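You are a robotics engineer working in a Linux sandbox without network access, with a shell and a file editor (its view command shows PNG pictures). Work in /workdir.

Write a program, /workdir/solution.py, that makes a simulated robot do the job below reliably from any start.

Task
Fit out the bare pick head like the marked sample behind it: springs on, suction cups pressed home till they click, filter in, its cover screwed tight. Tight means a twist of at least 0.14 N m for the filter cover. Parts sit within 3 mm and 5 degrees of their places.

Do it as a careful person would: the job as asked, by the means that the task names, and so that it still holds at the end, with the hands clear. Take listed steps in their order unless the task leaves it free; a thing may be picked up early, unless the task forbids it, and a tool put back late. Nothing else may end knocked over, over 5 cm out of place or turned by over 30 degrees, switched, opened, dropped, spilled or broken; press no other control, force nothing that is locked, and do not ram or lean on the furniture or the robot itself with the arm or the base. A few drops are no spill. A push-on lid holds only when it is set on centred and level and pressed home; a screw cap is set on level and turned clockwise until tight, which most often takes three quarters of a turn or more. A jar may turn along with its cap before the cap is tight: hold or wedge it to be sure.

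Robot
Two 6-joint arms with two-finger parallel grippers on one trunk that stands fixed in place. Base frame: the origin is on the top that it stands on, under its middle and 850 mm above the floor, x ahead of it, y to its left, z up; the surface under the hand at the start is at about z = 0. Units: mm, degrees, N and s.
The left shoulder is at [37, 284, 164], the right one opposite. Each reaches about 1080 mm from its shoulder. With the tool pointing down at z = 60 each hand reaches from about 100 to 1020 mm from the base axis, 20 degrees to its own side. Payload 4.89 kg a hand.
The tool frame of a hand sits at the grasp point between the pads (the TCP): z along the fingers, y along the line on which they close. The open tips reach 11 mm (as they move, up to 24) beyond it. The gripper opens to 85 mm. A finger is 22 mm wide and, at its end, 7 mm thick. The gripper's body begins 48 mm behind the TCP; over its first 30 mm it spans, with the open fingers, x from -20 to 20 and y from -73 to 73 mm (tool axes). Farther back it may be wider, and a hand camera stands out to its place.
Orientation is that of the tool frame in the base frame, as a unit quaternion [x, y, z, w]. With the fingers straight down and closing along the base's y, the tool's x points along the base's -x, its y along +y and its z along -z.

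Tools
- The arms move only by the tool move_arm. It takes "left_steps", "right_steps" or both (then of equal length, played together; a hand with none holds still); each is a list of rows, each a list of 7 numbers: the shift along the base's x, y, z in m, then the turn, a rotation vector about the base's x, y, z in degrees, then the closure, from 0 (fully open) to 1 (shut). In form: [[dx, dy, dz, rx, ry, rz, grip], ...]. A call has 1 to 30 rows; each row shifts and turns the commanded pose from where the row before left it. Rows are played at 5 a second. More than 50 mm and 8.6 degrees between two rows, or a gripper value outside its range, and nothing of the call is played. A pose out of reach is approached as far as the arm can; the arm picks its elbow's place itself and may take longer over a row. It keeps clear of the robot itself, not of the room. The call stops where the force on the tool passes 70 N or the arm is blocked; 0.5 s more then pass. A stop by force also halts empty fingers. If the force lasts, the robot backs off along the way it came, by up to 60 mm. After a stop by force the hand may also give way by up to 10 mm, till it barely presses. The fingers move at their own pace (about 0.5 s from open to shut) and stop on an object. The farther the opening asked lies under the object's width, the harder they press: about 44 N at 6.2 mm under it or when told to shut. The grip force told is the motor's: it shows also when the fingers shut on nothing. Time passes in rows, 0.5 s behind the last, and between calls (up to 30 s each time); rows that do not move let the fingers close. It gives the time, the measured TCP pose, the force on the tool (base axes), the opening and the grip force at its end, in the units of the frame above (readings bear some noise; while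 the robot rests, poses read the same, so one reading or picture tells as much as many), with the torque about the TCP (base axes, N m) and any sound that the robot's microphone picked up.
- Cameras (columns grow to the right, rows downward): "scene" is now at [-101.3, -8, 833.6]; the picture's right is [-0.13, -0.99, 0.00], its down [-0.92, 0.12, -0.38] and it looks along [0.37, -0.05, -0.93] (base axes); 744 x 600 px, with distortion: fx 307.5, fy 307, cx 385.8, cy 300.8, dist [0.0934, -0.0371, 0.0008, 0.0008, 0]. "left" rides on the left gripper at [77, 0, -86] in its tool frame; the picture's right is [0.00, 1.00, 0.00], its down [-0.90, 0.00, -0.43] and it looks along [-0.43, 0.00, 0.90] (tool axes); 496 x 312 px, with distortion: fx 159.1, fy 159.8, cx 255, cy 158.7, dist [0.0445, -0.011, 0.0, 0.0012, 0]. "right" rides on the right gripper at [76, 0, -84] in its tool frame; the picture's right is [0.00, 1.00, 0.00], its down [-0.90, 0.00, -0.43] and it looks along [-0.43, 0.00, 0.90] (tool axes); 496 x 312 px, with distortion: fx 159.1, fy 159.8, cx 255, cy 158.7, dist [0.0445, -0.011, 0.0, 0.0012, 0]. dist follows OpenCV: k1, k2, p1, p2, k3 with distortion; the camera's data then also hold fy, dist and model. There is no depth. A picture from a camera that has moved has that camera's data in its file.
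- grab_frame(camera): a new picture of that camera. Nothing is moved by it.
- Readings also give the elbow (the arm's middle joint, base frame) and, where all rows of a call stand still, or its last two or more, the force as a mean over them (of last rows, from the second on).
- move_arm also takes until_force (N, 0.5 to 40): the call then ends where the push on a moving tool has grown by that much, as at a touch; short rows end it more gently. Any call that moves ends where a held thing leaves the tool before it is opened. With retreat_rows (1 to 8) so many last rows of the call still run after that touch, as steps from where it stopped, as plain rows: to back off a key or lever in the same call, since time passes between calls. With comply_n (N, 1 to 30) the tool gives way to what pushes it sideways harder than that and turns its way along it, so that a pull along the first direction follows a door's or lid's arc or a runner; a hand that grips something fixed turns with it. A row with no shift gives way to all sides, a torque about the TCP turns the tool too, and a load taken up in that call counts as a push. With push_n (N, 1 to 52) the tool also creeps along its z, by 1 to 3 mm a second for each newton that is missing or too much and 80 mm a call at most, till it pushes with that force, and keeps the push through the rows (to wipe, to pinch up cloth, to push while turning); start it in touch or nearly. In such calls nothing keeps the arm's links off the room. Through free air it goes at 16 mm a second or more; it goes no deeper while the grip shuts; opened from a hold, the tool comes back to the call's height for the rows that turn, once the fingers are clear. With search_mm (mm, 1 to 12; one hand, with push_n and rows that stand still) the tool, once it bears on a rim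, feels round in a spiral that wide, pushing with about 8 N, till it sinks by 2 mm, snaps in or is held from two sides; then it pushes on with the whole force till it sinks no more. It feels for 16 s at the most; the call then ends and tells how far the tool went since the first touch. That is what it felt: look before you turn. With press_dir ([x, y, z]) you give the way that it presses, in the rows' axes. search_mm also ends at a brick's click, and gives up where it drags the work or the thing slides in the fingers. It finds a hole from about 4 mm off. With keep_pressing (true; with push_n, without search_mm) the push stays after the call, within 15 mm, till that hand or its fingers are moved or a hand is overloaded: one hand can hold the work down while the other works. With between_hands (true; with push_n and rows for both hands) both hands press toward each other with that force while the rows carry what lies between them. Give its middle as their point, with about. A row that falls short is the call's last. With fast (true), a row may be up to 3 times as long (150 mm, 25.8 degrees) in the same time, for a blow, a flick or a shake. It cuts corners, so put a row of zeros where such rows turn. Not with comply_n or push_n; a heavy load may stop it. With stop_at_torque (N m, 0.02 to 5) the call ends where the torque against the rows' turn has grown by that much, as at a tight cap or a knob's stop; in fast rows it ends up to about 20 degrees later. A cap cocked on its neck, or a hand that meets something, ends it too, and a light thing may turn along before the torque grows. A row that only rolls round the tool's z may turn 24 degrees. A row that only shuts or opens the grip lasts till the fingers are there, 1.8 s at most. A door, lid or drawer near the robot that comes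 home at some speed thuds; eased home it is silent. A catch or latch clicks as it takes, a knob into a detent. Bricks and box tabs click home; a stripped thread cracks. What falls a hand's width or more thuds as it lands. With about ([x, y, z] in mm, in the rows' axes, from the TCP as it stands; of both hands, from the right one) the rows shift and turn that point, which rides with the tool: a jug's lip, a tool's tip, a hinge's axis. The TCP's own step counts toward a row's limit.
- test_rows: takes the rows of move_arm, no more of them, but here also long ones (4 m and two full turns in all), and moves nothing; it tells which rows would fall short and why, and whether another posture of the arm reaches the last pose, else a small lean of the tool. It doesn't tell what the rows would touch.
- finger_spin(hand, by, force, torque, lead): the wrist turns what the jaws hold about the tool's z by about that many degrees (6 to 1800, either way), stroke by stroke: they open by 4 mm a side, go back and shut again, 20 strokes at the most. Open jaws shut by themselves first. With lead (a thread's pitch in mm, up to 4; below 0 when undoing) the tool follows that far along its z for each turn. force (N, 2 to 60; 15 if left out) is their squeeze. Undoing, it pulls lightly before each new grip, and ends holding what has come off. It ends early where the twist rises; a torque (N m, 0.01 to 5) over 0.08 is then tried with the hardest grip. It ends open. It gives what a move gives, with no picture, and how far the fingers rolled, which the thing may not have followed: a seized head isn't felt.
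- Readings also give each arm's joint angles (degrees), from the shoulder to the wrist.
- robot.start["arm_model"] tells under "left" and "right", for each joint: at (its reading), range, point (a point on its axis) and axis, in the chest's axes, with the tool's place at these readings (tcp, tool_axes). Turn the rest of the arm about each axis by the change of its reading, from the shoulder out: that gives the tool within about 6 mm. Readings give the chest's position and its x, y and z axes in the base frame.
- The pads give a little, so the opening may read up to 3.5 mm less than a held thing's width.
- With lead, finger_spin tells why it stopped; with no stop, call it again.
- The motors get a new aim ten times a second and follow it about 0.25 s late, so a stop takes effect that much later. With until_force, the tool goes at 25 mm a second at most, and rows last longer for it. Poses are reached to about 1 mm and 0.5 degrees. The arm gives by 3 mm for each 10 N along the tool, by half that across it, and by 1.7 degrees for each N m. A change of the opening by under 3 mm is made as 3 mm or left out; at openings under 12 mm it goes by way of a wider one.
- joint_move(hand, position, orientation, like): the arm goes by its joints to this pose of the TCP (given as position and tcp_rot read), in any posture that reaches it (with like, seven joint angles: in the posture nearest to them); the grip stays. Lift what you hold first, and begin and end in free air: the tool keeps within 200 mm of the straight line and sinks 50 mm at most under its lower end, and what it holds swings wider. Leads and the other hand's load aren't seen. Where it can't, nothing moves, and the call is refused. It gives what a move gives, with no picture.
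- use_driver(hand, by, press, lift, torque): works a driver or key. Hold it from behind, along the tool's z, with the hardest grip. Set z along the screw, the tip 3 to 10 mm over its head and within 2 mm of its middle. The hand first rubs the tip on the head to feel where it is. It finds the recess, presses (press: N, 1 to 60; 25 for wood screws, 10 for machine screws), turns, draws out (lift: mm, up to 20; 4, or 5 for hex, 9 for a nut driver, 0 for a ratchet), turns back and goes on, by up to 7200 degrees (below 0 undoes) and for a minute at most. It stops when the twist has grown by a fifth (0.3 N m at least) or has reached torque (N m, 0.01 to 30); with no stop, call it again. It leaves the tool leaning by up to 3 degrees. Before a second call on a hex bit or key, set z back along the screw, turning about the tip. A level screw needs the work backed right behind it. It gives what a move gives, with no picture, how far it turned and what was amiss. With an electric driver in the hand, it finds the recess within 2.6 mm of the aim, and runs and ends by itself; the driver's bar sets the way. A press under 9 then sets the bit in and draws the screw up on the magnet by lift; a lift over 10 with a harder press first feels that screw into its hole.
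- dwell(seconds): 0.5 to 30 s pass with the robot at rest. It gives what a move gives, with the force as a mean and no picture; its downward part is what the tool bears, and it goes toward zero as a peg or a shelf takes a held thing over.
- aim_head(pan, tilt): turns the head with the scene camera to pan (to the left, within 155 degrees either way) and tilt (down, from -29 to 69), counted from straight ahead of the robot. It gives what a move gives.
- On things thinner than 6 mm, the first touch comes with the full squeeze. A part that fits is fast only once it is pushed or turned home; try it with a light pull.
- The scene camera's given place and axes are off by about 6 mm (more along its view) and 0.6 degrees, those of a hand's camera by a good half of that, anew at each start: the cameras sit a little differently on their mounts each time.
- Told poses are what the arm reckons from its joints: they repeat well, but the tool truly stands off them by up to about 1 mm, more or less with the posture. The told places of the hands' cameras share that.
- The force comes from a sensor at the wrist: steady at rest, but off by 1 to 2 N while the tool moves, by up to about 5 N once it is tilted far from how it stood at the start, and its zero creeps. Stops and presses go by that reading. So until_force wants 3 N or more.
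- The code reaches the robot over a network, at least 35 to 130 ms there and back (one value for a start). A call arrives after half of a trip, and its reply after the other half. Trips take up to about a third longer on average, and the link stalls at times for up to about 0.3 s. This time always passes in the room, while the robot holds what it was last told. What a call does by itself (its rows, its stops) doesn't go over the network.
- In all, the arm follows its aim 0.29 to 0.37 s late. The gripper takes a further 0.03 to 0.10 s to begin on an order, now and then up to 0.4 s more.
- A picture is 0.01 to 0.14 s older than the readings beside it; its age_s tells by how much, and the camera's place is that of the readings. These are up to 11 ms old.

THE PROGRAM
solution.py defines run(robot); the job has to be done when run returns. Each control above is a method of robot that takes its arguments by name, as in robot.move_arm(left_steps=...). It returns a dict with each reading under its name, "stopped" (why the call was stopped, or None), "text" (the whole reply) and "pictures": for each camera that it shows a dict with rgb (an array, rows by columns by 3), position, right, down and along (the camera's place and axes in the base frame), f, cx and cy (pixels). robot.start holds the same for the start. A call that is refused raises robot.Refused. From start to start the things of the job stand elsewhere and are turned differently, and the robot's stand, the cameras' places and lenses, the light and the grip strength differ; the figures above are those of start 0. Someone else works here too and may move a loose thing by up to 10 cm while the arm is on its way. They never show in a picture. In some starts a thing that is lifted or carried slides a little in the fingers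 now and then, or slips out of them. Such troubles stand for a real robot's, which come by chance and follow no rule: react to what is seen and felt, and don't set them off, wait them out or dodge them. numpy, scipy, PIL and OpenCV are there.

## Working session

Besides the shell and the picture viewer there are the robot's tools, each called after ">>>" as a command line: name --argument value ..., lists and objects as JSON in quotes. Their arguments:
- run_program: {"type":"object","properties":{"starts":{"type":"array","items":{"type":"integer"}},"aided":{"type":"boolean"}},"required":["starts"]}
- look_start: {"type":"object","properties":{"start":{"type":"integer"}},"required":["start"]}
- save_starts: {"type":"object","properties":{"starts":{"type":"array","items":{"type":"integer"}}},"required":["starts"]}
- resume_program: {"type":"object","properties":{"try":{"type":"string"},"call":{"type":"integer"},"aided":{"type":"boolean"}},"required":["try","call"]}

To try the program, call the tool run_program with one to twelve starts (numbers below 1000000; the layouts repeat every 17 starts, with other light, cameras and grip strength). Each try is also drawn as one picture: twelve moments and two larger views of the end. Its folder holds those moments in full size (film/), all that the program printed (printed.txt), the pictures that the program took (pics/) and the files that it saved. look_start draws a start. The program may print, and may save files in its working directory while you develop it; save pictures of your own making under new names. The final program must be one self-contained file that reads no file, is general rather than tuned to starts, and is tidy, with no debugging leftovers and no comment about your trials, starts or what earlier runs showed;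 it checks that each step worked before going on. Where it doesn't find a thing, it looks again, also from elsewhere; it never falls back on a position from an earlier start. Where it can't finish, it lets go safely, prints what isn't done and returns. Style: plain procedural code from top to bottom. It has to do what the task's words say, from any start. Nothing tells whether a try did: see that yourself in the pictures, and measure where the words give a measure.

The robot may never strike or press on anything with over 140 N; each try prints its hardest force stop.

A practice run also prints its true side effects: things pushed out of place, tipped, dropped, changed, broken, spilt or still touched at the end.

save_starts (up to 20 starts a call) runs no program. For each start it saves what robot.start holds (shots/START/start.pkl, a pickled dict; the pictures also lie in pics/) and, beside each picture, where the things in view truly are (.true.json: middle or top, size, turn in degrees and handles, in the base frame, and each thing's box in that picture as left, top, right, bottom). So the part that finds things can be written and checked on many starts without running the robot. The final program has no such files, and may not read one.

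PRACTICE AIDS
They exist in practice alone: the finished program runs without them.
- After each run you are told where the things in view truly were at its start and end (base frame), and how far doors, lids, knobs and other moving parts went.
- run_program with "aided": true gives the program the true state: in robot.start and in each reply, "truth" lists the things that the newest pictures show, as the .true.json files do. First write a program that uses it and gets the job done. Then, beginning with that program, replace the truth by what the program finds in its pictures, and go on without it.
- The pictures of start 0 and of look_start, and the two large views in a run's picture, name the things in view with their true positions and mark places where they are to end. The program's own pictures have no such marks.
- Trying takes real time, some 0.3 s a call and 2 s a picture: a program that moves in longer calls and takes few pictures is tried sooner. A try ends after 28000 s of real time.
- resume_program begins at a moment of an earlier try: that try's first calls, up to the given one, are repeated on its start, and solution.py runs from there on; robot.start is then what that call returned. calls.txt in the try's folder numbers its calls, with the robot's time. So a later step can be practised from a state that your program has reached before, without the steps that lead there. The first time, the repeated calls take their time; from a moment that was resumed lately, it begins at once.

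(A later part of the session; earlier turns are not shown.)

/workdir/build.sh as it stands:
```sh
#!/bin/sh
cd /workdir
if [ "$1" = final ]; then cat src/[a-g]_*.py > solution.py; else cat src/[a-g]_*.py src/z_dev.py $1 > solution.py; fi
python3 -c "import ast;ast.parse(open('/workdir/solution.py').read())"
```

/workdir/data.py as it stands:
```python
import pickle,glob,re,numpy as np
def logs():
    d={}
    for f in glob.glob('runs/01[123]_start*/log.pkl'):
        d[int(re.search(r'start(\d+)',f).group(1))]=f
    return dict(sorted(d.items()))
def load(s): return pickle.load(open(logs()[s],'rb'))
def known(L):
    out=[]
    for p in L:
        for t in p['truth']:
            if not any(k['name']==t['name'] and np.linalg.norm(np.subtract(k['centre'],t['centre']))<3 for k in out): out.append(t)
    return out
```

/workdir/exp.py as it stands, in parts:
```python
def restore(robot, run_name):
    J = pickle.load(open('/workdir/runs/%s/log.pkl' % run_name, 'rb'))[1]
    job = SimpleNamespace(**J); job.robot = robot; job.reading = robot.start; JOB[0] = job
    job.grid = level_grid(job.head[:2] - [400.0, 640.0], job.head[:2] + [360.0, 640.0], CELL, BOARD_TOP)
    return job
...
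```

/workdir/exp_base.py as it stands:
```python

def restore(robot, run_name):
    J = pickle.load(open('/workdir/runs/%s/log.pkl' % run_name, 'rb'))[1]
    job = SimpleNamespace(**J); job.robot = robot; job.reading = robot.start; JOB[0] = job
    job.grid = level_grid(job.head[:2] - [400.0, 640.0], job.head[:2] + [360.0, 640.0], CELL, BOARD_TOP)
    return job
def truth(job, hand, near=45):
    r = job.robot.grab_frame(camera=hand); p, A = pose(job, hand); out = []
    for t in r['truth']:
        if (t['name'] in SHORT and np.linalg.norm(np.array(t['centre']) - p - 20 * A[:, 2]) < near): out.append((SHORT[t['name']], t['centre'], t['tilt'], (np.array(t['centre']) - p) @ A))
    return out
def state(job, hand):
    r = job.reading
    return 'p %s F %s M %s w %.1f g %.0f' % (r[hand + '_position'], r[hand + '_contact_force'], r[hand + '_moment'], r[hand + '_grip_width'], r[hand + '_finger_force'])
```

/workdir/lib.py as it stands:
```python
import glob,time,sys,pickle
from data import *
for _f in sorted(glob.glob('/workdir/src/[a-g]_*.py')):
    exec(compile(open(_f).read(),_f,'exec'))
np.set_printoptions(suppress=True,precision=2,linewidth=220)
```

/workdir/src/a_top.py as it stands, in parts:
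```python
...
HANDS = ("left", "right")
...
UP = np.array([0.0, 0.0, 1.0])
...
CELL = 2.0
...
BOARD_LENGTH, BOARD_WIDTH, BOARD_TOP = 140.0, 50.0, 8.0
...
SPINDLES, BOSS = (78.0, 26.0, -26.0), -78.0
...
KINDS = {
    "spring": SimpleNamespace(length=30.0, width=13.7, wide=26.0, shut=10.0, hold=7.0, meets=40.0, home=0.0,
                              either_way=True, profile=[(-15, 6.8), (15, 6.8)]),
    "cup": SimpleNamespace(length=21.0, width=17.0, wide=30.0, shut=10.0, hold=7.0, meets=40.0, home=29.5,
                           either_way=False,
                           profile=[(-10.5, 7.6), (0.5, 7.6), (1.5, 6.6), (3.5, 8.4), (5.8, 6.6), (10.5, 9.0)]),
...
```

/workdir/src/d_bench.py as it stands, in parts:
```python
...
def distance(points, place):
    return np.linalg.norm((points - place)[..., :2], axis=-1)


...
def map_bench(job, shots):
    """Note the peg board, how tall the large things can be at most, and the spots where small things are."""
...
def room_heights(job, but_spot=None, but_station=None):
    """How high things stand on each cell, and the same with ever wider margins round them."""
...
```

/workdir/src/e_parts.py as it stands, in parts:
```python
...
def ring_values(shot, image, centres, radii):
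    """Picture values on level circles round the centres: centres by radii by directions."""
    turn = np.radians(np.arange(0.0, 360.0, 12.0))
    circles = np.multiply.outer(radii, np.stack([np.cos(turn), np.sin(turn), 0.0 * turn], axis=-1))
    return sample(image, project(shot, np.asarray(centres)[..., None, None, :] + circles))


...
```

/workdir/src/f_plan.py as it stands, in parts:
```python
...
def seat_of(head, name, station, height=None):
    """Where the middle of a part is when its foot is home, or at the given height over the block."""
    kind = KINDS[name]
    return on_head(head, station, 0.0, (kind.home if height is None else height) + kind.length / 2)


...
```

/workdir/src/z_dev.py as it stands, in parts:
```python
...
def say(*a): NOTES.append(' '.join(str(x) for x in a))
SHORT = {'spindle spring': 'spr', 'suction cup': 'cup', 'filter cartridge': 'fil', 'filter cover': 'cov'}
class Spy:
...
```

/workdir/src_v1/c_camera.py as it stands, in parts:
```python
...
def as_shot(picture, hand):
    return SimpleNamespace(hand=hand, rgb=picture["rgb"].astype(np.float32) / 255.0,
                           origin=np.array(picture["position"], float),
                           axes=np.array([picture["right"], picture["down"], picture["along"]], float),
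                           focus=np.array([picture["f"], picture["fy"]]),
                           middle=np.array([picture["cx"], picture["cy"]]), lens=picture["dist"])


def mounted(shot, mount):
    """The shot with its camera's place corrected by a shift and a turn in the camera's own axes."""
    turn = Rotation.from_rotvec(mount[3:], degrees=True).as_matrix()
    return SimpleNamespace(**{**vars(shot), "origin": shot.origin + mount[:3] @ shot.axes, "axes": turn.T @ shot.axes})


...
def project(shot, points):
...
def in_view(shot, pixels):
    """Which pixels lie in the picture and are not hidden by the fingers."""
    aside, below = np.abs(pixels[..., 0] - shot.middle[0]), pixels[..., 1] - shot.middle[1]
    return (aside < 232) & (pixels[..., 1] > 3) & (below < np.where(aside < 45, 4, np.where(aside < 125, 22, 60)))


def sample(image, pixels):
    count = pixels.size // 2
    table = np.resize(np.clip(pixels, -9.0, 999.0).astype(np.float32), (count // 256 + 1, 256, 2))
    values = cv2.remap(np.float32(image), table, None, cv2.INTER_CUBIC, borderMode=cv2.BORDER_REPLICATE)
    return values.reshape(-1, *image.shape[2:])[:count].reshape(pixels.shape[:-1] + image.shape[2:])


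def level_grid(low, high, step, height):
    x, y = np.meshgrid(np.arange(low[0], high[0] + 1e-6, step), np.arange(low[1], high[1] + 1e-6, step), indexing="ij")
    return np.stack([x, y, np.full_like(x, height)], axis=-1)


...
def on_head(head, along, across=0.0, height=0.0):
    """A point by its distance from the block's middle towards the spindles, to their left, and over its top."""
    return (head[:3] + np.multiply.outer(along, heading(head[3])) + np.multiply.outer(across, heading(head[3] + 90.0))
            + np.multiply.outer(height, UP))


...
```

```bash
cd /workdir && cut -c1-290 runs/023_start58/notes.txt | sed -n 3,62p
```

```text
 #55-99 t97 survey  -> None board ([296.  235.3   8. ] 106.0) spots [(89, -265, 464), (159, -127, 432), (184, 227, 360), (253, 354, 172), (259, -261, 416), (296, 235, 176), (316, 149, 328), (332, -207, 936), (628, 242, 88), (308, 192, 0), (283, 278, 0)]
  #99-102 t110 inspect left -> True <spring [295.1 236.2  23. ] [0. 0. 1.]> at [295.1 236.2]
  #102-109 t120 pick left <spring <spring [295.1 236.2  23. ] [0. 0. 1.]>> -> True <spring [ 0.3  0.  24.6] 0.0> w 14.0 F 20 yaw -15 tilt -0
DROP spring at [295.2 237.1 149.8]
     # 112 ['mount'] move_arm None ['heard: thud']
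  # 114 mount RAISED Mishap('dropped')
  # 117 put_down RAISED Mishap('the spring is not in the fingers')
 #117-120 t132 is_on left spring 78.0 -> False dev -1.9600000381469727 
  # 175 survey RAISED Mishap('the right hand did not get where it was sent')
 #175-178 t194 is_on right spring 78.0 -> False dev -2.130000114440918 
 #178-249 t261 survey 3 -> None board ([634.  365.3   8. ] 90.0) spots [(89, -264, 816), (158, -127, 396), (183, 227, 304), (259, -261, 392), (318, 146, 216), (332, -207, 896), (614, 218, 1028), (619, 375, 1088), (634, 320, 0), (634, 365, 0), (634, 410, 0)]
  #249-252 t279 inspect left -> True None at [634.  320.3]
  #252-255 t281 inspect left -> True None at [634.  365.3]
  #255-258 t283 inspect left -> True None at [634.  410.3]
  #258-264 t291 inspect left -> True <spring [316.5 149.2   6.8] [-0.3  1.   0. ]> at [316.5 149.2]
  #264-264 t291 pick left <spring <spring [316.5 149.2   6.8] [-0.3  1.   0. ]>> -> False 
  #264-275 t309 pick left <spring <spring [316.5 149.2   6.8] [-0.3  1.   0. ]>> -> True <spring [-3.6 -0.  20.6] -85.0> w 14.0 F 20 yaw 108 tilt -5
     # 277 ['carry'] move_arm stopped in row 16 (left hand): the held thing left the tool; the commanded pose is now the measured one []
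    # 277 carry RAISED Mishap('the left hand did not get where it was sent')
  # 280 put_down RAISED Mishap('the spring is not in the fingers')
 #280-283 t319 is_on left spring 78.0 -> False dev -1.9900000095367432 
 #283-364 t396 survey 5 -> None board ([634.  363.3   8. ] 90.0) spots [(89, -264, 708), (159, -126, 384), (182, 226, 296), (259, -260, 400), (300, 257, 68), (332, -207, 848), (356, 83, 108), (608, 333, 176), (628, 428, 144), (629, 244, 112), (631, 333, 96), (634, 318, 0), (634, 363, 0), (
  #366-369 t420 inspect left -> True None at [608.5 333.9]
  #369-372 t424 inspect left -> True None at [628.9 428.5]
  #372-375 t426 inspect left -> True None at [631.8 333.6]
  #375-378 t428 inspect left -> True None at [634.  318.3]
  #378-381 t430 inspect left -> True None at [634.  363.3]
  #381-384 t432 inspect left -> True None at [634.  408.3]
  #384-387 t437 inspect left -> True <filter [182.9 227.3  13. ] [0. 0. 1.]> at [182.9 227.3]
  #387-390 t439 inspect left -> True None at [300.  257.3]
  #390-396 t444 inspect left -> True <spring [358.3  78.5   6.8] [-0.3  0.9  0. ]> at [358.3  78.5]
  #396-396 t444 pick left <spring <spring [358.3  78.5   6.8] [-0.3  0.9  0. ]>> -> False 
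  #396-396 t444 pick left <spring <spring [358.3  78.5   6.8] [-0.3  0.9  0. ]>> -> False 
  #398-401 t460 inspect right -> True <spring [358.5  77.2   6.8] [-0.3  1.   0. ]> at [358.5  77.2]
  #401-401 t460 pick right <spring <spring [358.5  77.2   6.8] [-0.3  1.   0. ]>> -> False 
  #401-401 t460 pick right <spring <spring [358.5  77.2   6.8] [-0.3  1.   0. ]>> -> False 
  #404-407 t477 inspect left -> True None at [629.7 244.4]
  #409-412 t488 inspect right -> True <cover [ 332.3 -208.3   19. ] [0. 0. 1.]> at [ 332.3 -208.3]
  #412-415 t491 inspect right -> True <cup [ 159.1 -127.    10.5] [0. 0. 1.]> at [ 159.1 -127. ]
  #415-418 t495 inspect right -> True <cup [ 259.4 -260.8   10.5] [0. 0. 1.]> at [ 259.4 -260.8]
  #418-421 t501 inspect right -> True <cup [  89.  -263.8   10.5] [0. 0. 1.]> at [  89.  -263.8]
  # 421 fetch RAISED Mishap('no spring is to be seen within reach')
 #421-424 t504 is_on right spring 78.0 -> False dev -2.049999952316284 
 #424-495 t568 survey 6 -> None board ([634.  363.3   8. ] 90.0) spots [(90, -264, 728), (158, -126, 388), (183, 226, 312), (259, -261, 432), (332, -207, 828), (354, 87, 68), (609, 335, 208), (629, 335, 244), (628, 243, 68), (634, 318, 0), (634, 363, 0), (634, 408, 0)]
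  #495-498 t584 inspect left -> True None at [609.2 335.1]
  #498-501 t586 inspect left -> True None at [629.5 335.1]
  #501-504 t588 inspect left -> True None at [634.  318.3]
  #504-507 t591 inspect left -> True None at [634.  363.3]
  #507-510 t593 inspect left -> True None at [634.  408.3]
  #510-513 t598 inspect left -> True <filter [182.8 227.3  13. ] [0. 0. 1.]> at [182.8 227.3]
  #513-519 t603 inspect left -> True <spring [358.3  78.4   6.8] [-0.3  1.   0. ]> at [358.3  78.4]
  #519-519 t603 pick left <spring <spring [358.3  78.4   6.8] [-0.3  1.   0. ]>> -> False 
  #519-519 t603 pick left <spring <spring [358.3  78.4   6.8] [-0.3  1.   0. ]>> -> False 
  #521-524 t619 inspect right -> True <spring [358.2  77.3   6.8] [-0.3  1.   0. ]> at [358.2  77.3]
  #524-524 t619 pick right <spring <spring [358.2  77.3   6.8] [-0.3  1.   0. ]>> -> False 
  #524-524 t619 pick right <spring <spring [358.2  77.3   6.8] [-0.3  1.   0. ]>> -> False 
  #527-530 t636 inspect left -> True None at [628.  243.3]
  #532-535 t648 inspect right -> True <cup [  89.4 -264.2   10.5] [0. 0. 1.]> at [  89.4 -264.2]
  #535-538 t652 inspect right -> True <cover [ 332.  -207.8   19. ] [0. 0. 1.]> at [ 332.  -207.8]
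  #538-541 t655 inspect right -> True <cup [ 159.  -126.5   10.5] [0. 0. 1.]> at [ 159.  -126.5]
```

```bash
cd /workdir && cat > t_b.py <<'E'
# t_b.py run:first-last ... : height map and mosaic of the survey between those calls
from lib import *
ims=[]
for a in sys.argv[1:]:
    d,_,r=a.partition(':'); n0,n1=map(int,(r or '0-125').split('-'))
    L,J=pickle.load(open('runs/'+d+'/log.pkl','rb'))
    job=SimpleNamespace(**J); job.grid=level_grid(job.head[:2] - [400.0, 640.0], job.head[:2] + [360.0, 640.0], CELL, BOARD_TOP); job.board=None
    sv=[p for p in L if p['tag'].endswith('survey') and n0<=p['n']<=n1]
    shots=[mounted(as_shot(p,p['hand']),job.mounts[p['hand']]) for p in sv]
    t=time.time(); map_bench(job,shots); print(len(shots),'%.1f'%(time.time()-t),job.board,[(int(s.place[0]), int(s.place[1]), len(s.cells) * 4) for s in job.spots])
    h=room_heights(job)[0]
    im=cv2.applyColorMap(np.uint8(np.clip(h*2.7,0,255)),cv2.COLORMAP_JET)[::-1,::-1]
    rgb=np.zeros(job.grid.shape); best=np.full(job.grid.shape[:2],1e9)
    for sh in shots:
        px=project(sh,job.grid); dd=np.where(in_view(sh,px),distance(job.grid,sh.origin),1e9); m=dd<best; best[m]=dd[m]; rgb[m]=sample(sh.rgb,px)[m]
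    ims.append(np.hstack([im,np.uint8(np.clip(rgb,0,1)*255)[::-1,::-1,::-1]]))
cv2.imwrite('view/a.png',np.vstack(ims))
E
python t_b.py 023_start58:50-100 023_start58:178-249 023_start58:283-364; sed -n 170,177p runs/023_start58/calls.txt; python - <<'E'
import json,glob
t=json.load(open(glob.glob('/workdir/shots/*/pics/*scene*.true.json')[0]))
for x in (t if isinstance(t,list) else t['things']):
    if any(k in x['name'] for k in ('head','sample','board','tray','cradle','plate')): print({k:v for k,v in x.items() if k!='box'})
E
```

```text
14 11.9 (array([295.35, 237.06,   8.  ]), np.float64(106.0)) [(89, -265, 460), (159, -127, 428), (183, 227, 372), (253, 354, 176), (259, -261, 424), (295, 235, 184), (316, 150, 352), (332, -207, 920), (626, -65, 1104), (627, 243, 68), (307, 193, 0), (282, 280, 0)]
23 16.3 (array([635.35, 365.06,   8.  ]), np.float64(90.0)) [(89, -264, 828), (158, -127, 392), (183, 227, 304), (259, -261, 400), (317, 146, 204), (332, -207, 908), (614, 217, 1060), (620, 375, 1176), (626, -34, 2304), (627, 136, 1928), (635, 320, 0), (635, 365, 0), (635, 410, 0)]
23 16.4 (array([635.35, 363.06,   8.  ]), np.float64(90.0)) [(89, -264, 688), (159, -127, 396), (182, 226, 300), (259, -261, 396), (332, -207, 840), (355, 85, 108), (609, 335, 184), (613, 429, 68), (629, 426, 188), (631, 245, 104), (632, 333, 168), (635, 318, 0), (635, 363, 0), (635, 408, 0)]
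170 183.4 s grab_frame
171 183.6 s test_rows
172 184.9 s move_arm
173 185.0 s grab_frame
174 185.2 s test_rows
175 189.7 s move_arm
176 189.9 s test_rows
177 193.5 s move_arm
{'name': 'bare pick head', 'centre': [275.0, 50.0, 37.0], 'size': [200.0, 44.0, 62.0], 'yaw': -90.0, 'tilt': 0, 'foot_top_z': [6.0, 68.0]}
{'name': 'yellow rework tray', 'centre': [450.0, -90.0, 14.0], 'size': [150.0, 100.0, 28.0], 'yaw': -90.0, 'tilt': 0, 'foot_top_z': [0.0, 28.0]}
```

View /workdir/view/a.png

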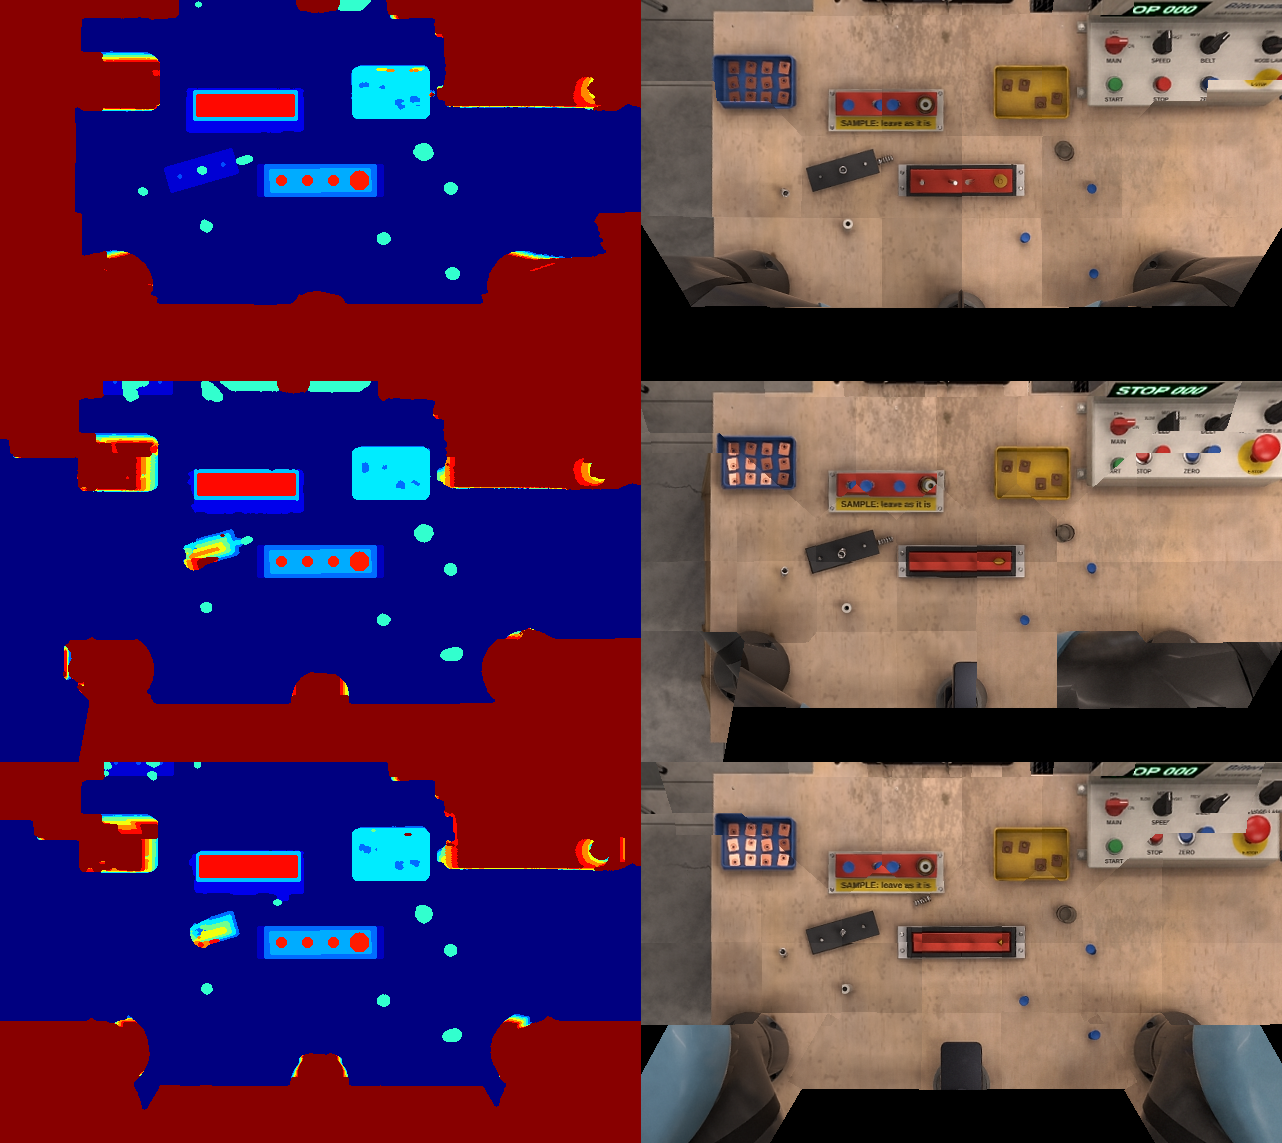

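```bash
cd /workdir && cat > t_d.py <<'E'
from lib import *
def tone_of(shot):
    logs = np.log(cv2.GaussianBlur(shot.rgb, (0, 0), 0.7) + 0.04)
    tone = np.stack([logs.mean(-1), logs[..., 2] - logs[..., 0], logs @ np.float32([-0.55, 1.0, -0.45])], axis=-1)
    seen = in_view(shot, np.dstack(np.indices(logs.shape[:2])[::-1]))
    wood = seen & (tone[..., 0] > -1.45) & (np.abs(tone[..., 1] + 0.45) < 0.35) & (np.abs(tone[..., 2]) < 0.09)
    return np.median(tone[wood], axis=0)
for d in sorted(glob.glob('runs/02[23]_*')):
    L,J=pickle.load(open(d+'/log.pkl','rb'))
    for h in HANDS:
        a=np.array([tone_of(as_shot(p,h)) for p in L if p['hand']==h and 'calib' in p['tag']]); b=np.array([tone_of(as_shot(p,h)) for p in L if p['hand']==h and ('survey' in p['tag'] or 'inspect' in p['tag'])])
        if len(a): print(d[5:],h[0],'cal',np.median(a,0),'cool dev',np.percentile(b[:,1]-np.median(a[:,1]),[0,5,50,95,100]),'bright',np.percentile(b[:,0],[0,100]),'green',np.percentile(b[:,2]-np.median(a[:,2]),[0,100]))
E
python t_d.py
```

```text
022_start24 l cal [-0.5  -0.29  0.01] cool dev [-0.   -0.    0.    0.01  0.01] bright [-0.56 -0.3 ] green [-0.  0.]
022_start24 r cal [-0.5  -0.28  0.01] cool dev [-0.    0.    0.    0.01  0.01] bright [-0.46 -0.36] green [-0.  0.]
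022_start29 l cal [-0.56 -0.25 -0.  ] cool dev [-0.01 -0.01  0.01  0.02  0.02] bright [-0.77 -0.45] green [-0.  0.]
022_start52 l cal [-0.73 -0.31 -0.03] cool dev [-0.01 -0.    0.    0.01  0.01] bright [-0.78 -0.57] green [0. 0.]
022_start52 r cal [-0.79 -0.34 -0.03] cool dev [-0.01 -0.01  0.    0.01  0.01] bright [-0.87 -0.67] green [-0.  0.]
022_start53 l cal [-0.58 -0.3  -0.01] cool dev [-0.   -0.    0.01  0.01  0.01] bright [-0.59 -0.45] green [-0.  0.]
022_start53 r cal [-0.5  -0.33 -0.02] cool dev [-0.   -0.    0.01  0.01  0.01] bright [-0.61 -0.4 ] green [-0.  0.]
022_start54 l cal [-0.38 -0.38 -0.01] cool dev [-0.    0.    0.01  0.04  0.06] bright [-0.57 -0.33] green [-0.    0.01]
022_start54 r cal [-0.5  -0.3   0.01] cool dev [-0.    0.    0.    0.01  0.01] bright [-0.58 -0.4 ] green [-0.  0.]
022_start55 l cal [-0.44 -0.34 -0.03] cool dev [-0.01 -0.01  0.    0.01  0.01] bright [-0.49 -0.34] green [-0.  0.]
022_start55 r cal [-0.38 -0.29 -0.02] cool dev [-0.01 -0.01 -0.    0.    0.  ] bright [-0.45 -0.3 ] green [-0.  0.]
022_start56 l cal [-0.5  -0.38  0.  ] cool dev [-0.01 -0.    0.01  0.03  0.04] bright [-0.63 -0.38] green [-0.    0.01]
022_start56 r cal [-0.44 -0.25 -0.  ] cool dev [-0.   -0.    0.    0.01  0.01] bright [-0.61 -0.33] green [-0.  0.]
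022_start57 l cal [-0.44 -0.29 -0.02] cool dev [-0.01 -0.01  0.    0.01  0.01] bright [-0.55 -0.34] green [-0.  0.]
022_start57 r cal [-0.36 -0.26 -0.03] cool dev [-0.   -0.    0.    0.01  0.01] bright [-0.46 -0.25] green [-0.  0.]
023_start29 l cal [-0.56 -0.25 -0.  ] cool dev [-0.01 -0.    0.01  0.02  0.02] bright [-0.73 -0.49] green [-0.  0.]
023_start58 l cal [-0.59 -0.4  -0.03] cool dev [-0.01 -0.    0.02  0.26  0.28] bright [-1.05 -0.48] green [-0.    0.01]
023_start58 r cal [-0.6  -0.42 -0.03] cool dev [-0.   -0.    0.01  0.02  0.02] bright [-0.69 -0.41] green [-0.  0.]
023_start59 l cal [-0.43 -0.33 -0.  ] cool dev [-0.01 -0.    0.01  0.02  0.02] bright [-0.48 -0.24] green [-0.  0.]
023_start59 r cal [-0.43 -0.37 -0.  ] cool dev [-0.    0.    0.01  0.02  0.02] bright [-0.57 -0.27] green [-0.  0.]
023_start60 l cal [-0.4  -0.33 -0.02] cool dev [-0.02 -0.01  0.    0.01  0.02] bright [-0.68 -0.27] green [-0.  0.]
023_start60 r cal [-0.43 -0.34 -0.02] cool dev [-0.01 -0.    0.01  0.02  0.02] bright [-0.57 -0.2 ] green [-0.  0.]
023_start61 l cal [-0.58 -0.26 -0.02] cool dev [-0.   -0.    0.01  0.01  0.01] bright [-0.64 -0.41] green [-0.  0.]
023_start61 r cal [-0.37 -0.24 -0.02] cool dev [-0.01 -0.    0.    0.01  0.01] bright [-0.5  -0.21] green [-0.  0.]
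023_start62 l cal [-0.28 -0.2  -0.01] cool dev [-0.01 -0.    0.    0.01  0.03] bright [-0.33 -0.14] green [-0.  0.]
023_start62 r cal [-0.34 -0.27 -0.03] cool dev [-0.01 -0.01 -0.    0.    0.  ] bright [-0.37 -0.18] green [-0.  0.]
```

```bash
cd /workdir && cat > t_e.py <<'E'
from lib import *
ims=[]
for d in sorted(glob.glob('runs/02[023]_*')):
    L,J=pickle.load(open(d+'/log.pkl','rb'))
    for p in L:
        if p['tag']!='is_on' or p['hand'] not in J['blocks']: continue
        sh=mounted(as_shot(p,p['hand']),J['mounts'][p['hand']]); head=J['blocks'][p['hand']]
        c=on_head(head,BOSS,0,14.0)
        if distance(c,sh.origin)>6: continue
        has=[any(n in t['name'] and distance(np.array(t['centre']),c)<5 for t in p['truth']) for n in ('cartridge','cover')]
        g=level_grid(c[:2]-30,c[:2]+30,0.6,c[2]); im=np.uint8(np.clip(sample(sh.rgb,project(sh,g)),0,1)*255)[...,::-1].copy()[:100,:100]
        cv2.putText(im,d[-2:]+' %d%d'%tuple(has),(0,10),0,0.4,(0,255,0),1); ims.append((has,im))
ims=[i for _,i in sorted(ims,key=lambda x:x[0])]
while len(ims)%12: ims.append(ims[0]*0)
cv2.imwrite('view/a.png',np.vstack([np.hstack(ims[i:i+12]) for i in range(0,len(ims),12)]))
E
python t_e.py
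```

```text
(no output)
```

View /workdir/view/a.png

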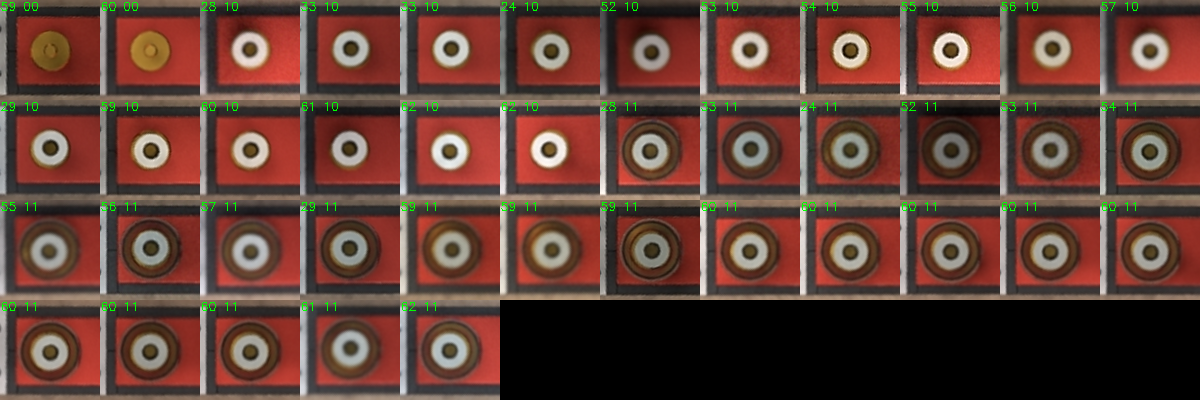

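```bash
cd /workdir && cat > t_f.py <<'E'
from lib import *
R={}
for d in sorted(glob.glob('runs/02[023]_*')):
    L,J=pickle.load(open(d+'/log.pkl','rb'))
    notes=open(d+'/notes.txt').read()
    for p in L:
        if p['tag']!='is_on' or p['hand'] not in J['blocks']: continue
        m=re.search(r'-%d t\d+ is_on \w+ (\w+) (\S+) '%p['n'],notes); name,station=m[1],float(m[2]); kind=KINDS[name]
        sh=mounted(as_shot(p,p['hand']),J['mounts'][p['hand']]); head=J['blocks'][p['hand']]
        top = seat_of(head, name, station) + (-10.0 if name == "cover" else kind.length / 2) * UP
        has=any({'spring':'spring','cup':'cup','filter':'cartridge','cover':'cover'}[name] in t['name'] and distance(np.array(t['centre']),top)<5 for t in p['truth'])
        warm=sh.rgb[...,0]-sh.rgb[...,2]
        ref=np.percentile(ring_values(sh,warm,on_head(head,station),[19.5]),60)
        R.setdefault((name,has),[]).append(np.median(ring_values(sh,warm,top,[kind.width/2-1.3]))/ref)
for k,v in sorted(R.items()): print(k,len(v),np.percentile(v,[0,10,50,90,100]))
E
python t_f.py
cat > e1.py <<'E'
def _run(robot):
    job = restore(robot, '023_start58')
    print(robot.start['text'][:900])
E
cat exp_base.py e1.py > exp.py; ./build.sh exp.py; python - <<'E'
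import pickle,numpy as np
L,J=pickle.load(open('/workdir/runs/023_start58/log.pkl','rb'))
for p in L:
    if 120<p['n']<180: print(p['n'],p['hand'],np.round(p['position']),np.round(p['tool'][1][:,0],2))
E
```

```text
('cover', False) 2 [0.92 0.92 0.92 0.93 0.93]
('cover', True) 23 [0.68 0.73 0.78 0.87 0.91]
('cup', False) 13 [0.75 0.8  0.81 0.85 0.88]
('cup', True) 44 [-1.13 -1.1  -0.97 -0.83 -0.77]
('filter', False) 2 [0.87 0.88 0.9  0.93 0.93]
('filter', True) 14 [0.03 0.07 0.17 0.26 0.28]
('spring', False) 15 [0.79 0.82 0.84 0.87 0.88]
('spring', True) 47 [0.04 0.07 0.14 0.21 0.25]
123 left [440.  81. 332.] [-1.  0. -0.]
126 left [ 41. 161. 288.] [-1.  0.  0.]
129 left [201. 161. 289.] [-1.   -0.01  0.  ]
132 left [349. 161. 289.] [-1.  0.  0.]
135 left [440. 241. 333.] [-1.  0.  0.]
138 left [ 40. 317. 286.] [-0.18  0.98 -0.02]
141 left [202. 321. 289.] [-1.    0.    0.01]
144 left [351. 321. 290.] [-1.    0.    0.01]
147 left [200. 481. 288.] [-1.    0.   -0.01]
150 left [350. 480. 288.] [-1.    0.    0.01]
155 right [201.  -5. 287.] [-1. -0. -0.]
158 right [350.  -5. 287.] [-1. -0. -0.]
161 right [441. -85. 332.] [-1.   -0.    0.01]
164 right [  40. -164.  287.] [-1.   -0.   -0.01]
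167 right [ 202. -164.  288.] [-1.    0.01  0.01]
170 right [ 350. -164.  287.] [-1.   -0.   -0.01]
173 right [ 442. -245.  332.] [-1.   -0.    0.01]
178 right [278.  77. 218.] [-0.18 -0.98  0.01]
```

>>> resume_program --try "023_start58" --call 175 --aided true

```text
start 58: the program ran to its end; ended at 190 s after 0 calls; force stops 0; side effects: none; picture: runs/024_start58/film.png
truly, at the start (base frame, mm): spindle spring middle [253.0, 354.0, 15.0], turned 110.0 degrees; spindle spring middle [295.0, 236.0, 23.0], turned -74.0 degrees; spindle spring middle [316.0, 151.0, 7.0], turned 16.0 degrees; filter cartridge middle [183.0, 227.0, 13.0], turned 169.0 degrees; suction cup middle [159.0, -126.0, 10.0], turned -59.0 degrees; suction cup middle [259.0, -260.0, 10.0], turned 42.0 degrees; filter cover middle [332.0, -207.0, 19.0], turned -99.0 degrees; main switch middle [528.0, -295.0, 66.0], turned to 90.0 degrees (shut 0.0, open 90.0); start button middle [462.0, -295.0, 62.0], slid to -0.0 (shut 0.0, open 4.0); tarnished contact middle [465.0, -125.0, 5.0], turned 80.0 degrees; yellow rework tray middle [450.0, -140.0, 14.0], turned -90.0 degrees; tarnished contact middle [438.0, -189.0, 5.0], turned 86.0 degrees; tarnished contact middle [465.0, -91.0, 5.0], turned -95.0 degrees; tarnished contact middle [430.0, -157.0, 5.0], turned -90.0 degrees; copper contact middle [500.0, 354.0, 5.0], turned 81.0 degrees; copper contact middle [500.0, 388.0, 5.0], turned -95.0 degrees
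truly, at the end (base frame, mm): spindle spring middle [253.0, 354.0, 15.0], turned 110.0 degrees; spindle spring middle [295.0, 236.0, 23.0], turned -80.0 degrees; spindle spring middle [316.0, 151.0, 7.0], turned 16.0 degrees; filter cartridge middle [183.0, 227.0, 13.0], turned 169.0 degrees; suction cup middle [159.0, -126.0, 10.0], turned -59.0 degrees; suction cup middle [259.0, -260.0, 10.0], turned 42.0 degrees; suction cup middle [89.0, -263.0, 10.0], turned -85.0 degrees; filter cover middle [332.0, -207.0, 19.0], turned -99.0 degrees; bare pick head middle [275.0, 0.0, 37.0], turned -90.0 degrees; tarnished contact middle [430.0, -157.0, 5.0], turned -90.0 degrees; tarnished contact middle [438.0, -189.0, 5.0], turned 86.0 degrees; start button middle [462.0, -295.0, 62.0], slid to -0.0 (shut 0.0, open 4.0)
truly, parts that move: main switch turns from 0 (shut) to 90 (open) degrees: 90 at the start, 90 to 90 on the way, 90 at the end; start button slides from 0 (shut) to 4 (open) mm: -0 at the start, -0 to -0 on the way, -0 at the end; emergency stop slides from 0 (shut) to 8 (open) mm: 0 at the start, 0 to 0 on the way, 0 at the end; stop button slides from 0 (shut) to 4 (open) mm: -0 at the start, -0 to -0 on the way, -0 at the end; speed dial turns from -60 (shut) to 60 (open) degrees: 0 at the start, 0 to 0 on the way, 0 at the end; direction switch turns from -45 (shut) to 45 (open) degrees: 45 at the start, 45 to 45 on the way, 45 at the end; zero button slides from 0 (shut) to 4 (open) mm: -0 at the start, -0 to -0 on the way, -0 at the end; hood lamp switch turns from 0 (shut) to 90 (open) degrees: 90 at the start, 90 to 90 on the way, 90 at the end
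t: 189.7
left_position: [190.4, 777.4, 331.1]
left_tcp_rot: [-0.574, 0.819, -0.001, 0.0]
left_contact_force: [0.3, -0.5, 0.1]
left_moment: [0.09, 0.03, -0.02]
left_grip_width: 84.9
left_finger_force: 0.1
left_joint angles: [-90.6, -18.6, 0.0, 107.7, 89.0, 90.0, -20.5]
left_elbow: [67.8, 284.3, 567.0]
right_position: [54.4, -241.2, 201.1]
right_tcp_rot: [-0.642, 0.767, 0.004, 0.005]
right_contact_force: [0.2, -0.1, 0.3]
right_moment: [0.0, 0.04, 0.01]
right_grip_width: 85.1
right_finger_force: 0.0
right_joint angles: [42.5, -60.9, 0.0, 140.4, 80.2, 89.6, -37.4]
right_elbow: [-218.8, -665.9, 371.0]
right joints allow a turn about the tool's z of: [70.0, 0.0]
chest position: [-0.1, -0.1, 164.0]
chest axes: [[1.0, -0.0001, 0.0], [0.0001, 1.0, 0.0], [0.0, 0.0, 1.0]]
head pan, tilt: [-0.3, 67.5]
```

```bash
cd /workdir && python - <<'E'
s=open('t_f.py').read()
s=s[:s.index("        warm=")]+'''        ref=np.median(sample(sh.rgb,project(sh,on_head(head,station-26*np.sign(station),np.linspace(-16,16,17)))),0)
        v=np.median(ring_values(sh,sh.rgb,top,[kind.width/2-1.3])[0],0)
        R.setdefault((name,has),[]).append([(v[0]-v[2])/(ref[0]-ref[2]),(v[0]-v[1])/(ref[0]-ref[1]),v[0]/ref[0]])
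for k,v in sorted(R.items()): print(k,len(v),*np.percentile(v,[0,50,100],axis=0).T)
'''
open('t_f.py','w').write(s)
E
python t_f.py
```

```text
('cover', False) 2 [1.02 1.04 1.06] [1.01 1.03 1.05] [1.01 1.03 1.05]
('cover', True) 23 [0.31 0.42 0.49] [0.2  0.3  0.37] [0.46 0.56 0.66]
('cup', False) 13 [0.73 0.96 0.99] [0.73 0.96 0.99] [0.8  0.99 1.02]
('cup', True) 44 [-1.26 -0.96 -0.67] [-0.46 -0.35 -0.21] [0.23 0.3  0.43]
('filter', False) 2 [0.9  0.91 0.91] [0.36 0.36 0.36] [0.93 0.94 0.95]
('filter', True) 14 [0.02 0.18 0.27] [-0.01  0.09  0.13] [1.16 1.24 1.49]
('spring', False) 15 [0.77 0.91 0.96] [0.76 0.9  0.96] [0.79 0.93 1.02]
('spring', True) 47 [0.04 0.17 0.32] [0.05 0.15 0.34] [0.66 0.84 1.01]
```

```bash
cd /workdir && sed -n '/^ #184-/,/#416-/p' runs/023_start60/notes.txt | grep -v "inspect.*None" | cut -c1-230; python - <<'E'
import pickle,numpy as np
L,J=pickle.load(open('/workdir/runs/023_start60/log.pkl','rb'))
for p in L:
    if 270<p['n']<420 and ('inspect' in p['tag'] or 'pick' in p['tag']): print(p['n'],p['tag'],[(t['centre'],t['yaw'],t['tilt']) for t in p['truth'] if 'spring' in t['name'] and t['centre'][2]<20])
E
```

```text
 #184-255 t290 survey 2 -> None board ([309.9 292.7   8. ] 76.0) spots [(100, 524, 400), (153, 131, 288), (178, -8, 384), (190, -115, 424), (191, -198, 384), (284, -167, 760), (350, 281, 364), (299, 249, 0), (309, 292, 0), (320, 3
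  #266-269 t323 inspect left -> True <filter [154.  132.1  13. ] [0. 0. 1.]> at [154.  132.1]
  #269-272 t327 inspect left -> True <spring [351.  281.2   6.8] [-0.2  1.   0. ]> at [351.  281.2]
  #272-272 t327 pick left <spring <spring [351.  281.2   6.8] [-0.2  1.   0. ]>> -> False 
  #272-272 t327 pick left <spring <spring [351.  281.2   6.8] [-0.2  1.   0. ]>> -> False 
  #274-278 t343 inspect right -> True <spring [352.8 280.5   6.8] [-0.2  1.   0. ]> at [352.8 280.5]
  #278-278 t343 pick right <spring <spring [352.8 280.5   6.8] [-0.2  1.   0. ]>> -> False 
  #278-285 t358 pick right <spring <spring [352.8 280.5   6.8] [-0.2  1.   0. ]>> -> True <spring held by its ends [-1.9  0.  22.7] -12.0> w 29.5 F 22 yaw 10 tilt 12
   #285-287 t363 carry right 14.0 -> [128.4  53.3  29.4] yaw -30 tilt 12
  #285-291 t370 put_down right -> None 
  #294-297 t385 inspect left -> True <spring [125.1  55.6   6.8] [0.5 0.9 0. ]> at [125.1  55.6]
   # 306 pick RAISED Mishap('the spring is not in the fingers')
 #306-309 t408 is_on left spring -26.0 -> False dev -1.7799999713897705 
 #309-380 t472 survey 3 -> None board ([309.9 284.7   8. ] 76.0) spots [(112, -1, 236), (153, 131, 280), (179, -8, 384), (190, -116, 388), (191, -198, 396), (284, -166, 748), (614, 267, 1132), (299, 241, 0), (309, 284, 0), (320, 3
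  #393-396 t512 inspect right -> True <spring [113.1  -1.5   6.8] [0.5 0.9 0. ]> at [113.1  -1.5]
  #396-396 t512 pick right <spring <spring [113.1  -1.5   6.8] [0.5 0.9 0. ]>> -> False 
  #396-404 t530 pick right <spring <spring [113.1  -1.5   6.8] [0.5 0.9 0. ]>> -> True <spring [ 2.9  0.  23.3] 75.0> w 13.2 F 18 yaw 60 tilt 15
   #404-406 t536 carry right 14.0 -> [130.3  47.   28.6] yaw -60 tilt 15
  #404-410 t543 put_down right -> None 
  #413-416 t559 inspect left -> True <spring [123.7  53.6   6.8] [-0.5  0.9  0. ]> at [123.7  53.6]
  #416-426 t578 pick left <spring <spring [123.7  53.6   6.8] [-0.5  0.9  0. ]>> -> True <spring [-1.5 -0.  21.6] -70.0> w 14.0 F 22 yaw -62 tilt -19
272 fetch/inspect [([352.0, 281.0, 7.0], 9.0, 90)]
278 fetch/inspect [([352.0, 281.0, 7.0], 9.0, 90)]
281 fetch/pick [([352.0, 281.0, 7.0], 9.0, 90)]
297 fetch/inspect [([125.0, 55.0, 7.0], -30.0, 90)]
301 fetch/pick [([125.0, 55.0, 7.0], -30.0, 90)]
385 fetch/inspect [([112.0, -1.0, 7.0], -30.0, 90)]
388 fetch/inspect [([112.0, -1.0, 7.0], -30.0, 90)]
391 fetch/inspect [([112.0, -1.0, 7.0], -30.0, 90)]
396 fetch/inspect [([112.0, -1.0, 7.0], -30.0, 90)]
399 fetch/pick [([112.0, -1.0, 7.0], -30.0, 90)]
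416 fetch/inspect [([124.0, 53.0, 7.0], -150.0, 90)]
419 fetch/pick [([124.0, 53.0, 7.0], -150.0, 90)]
```

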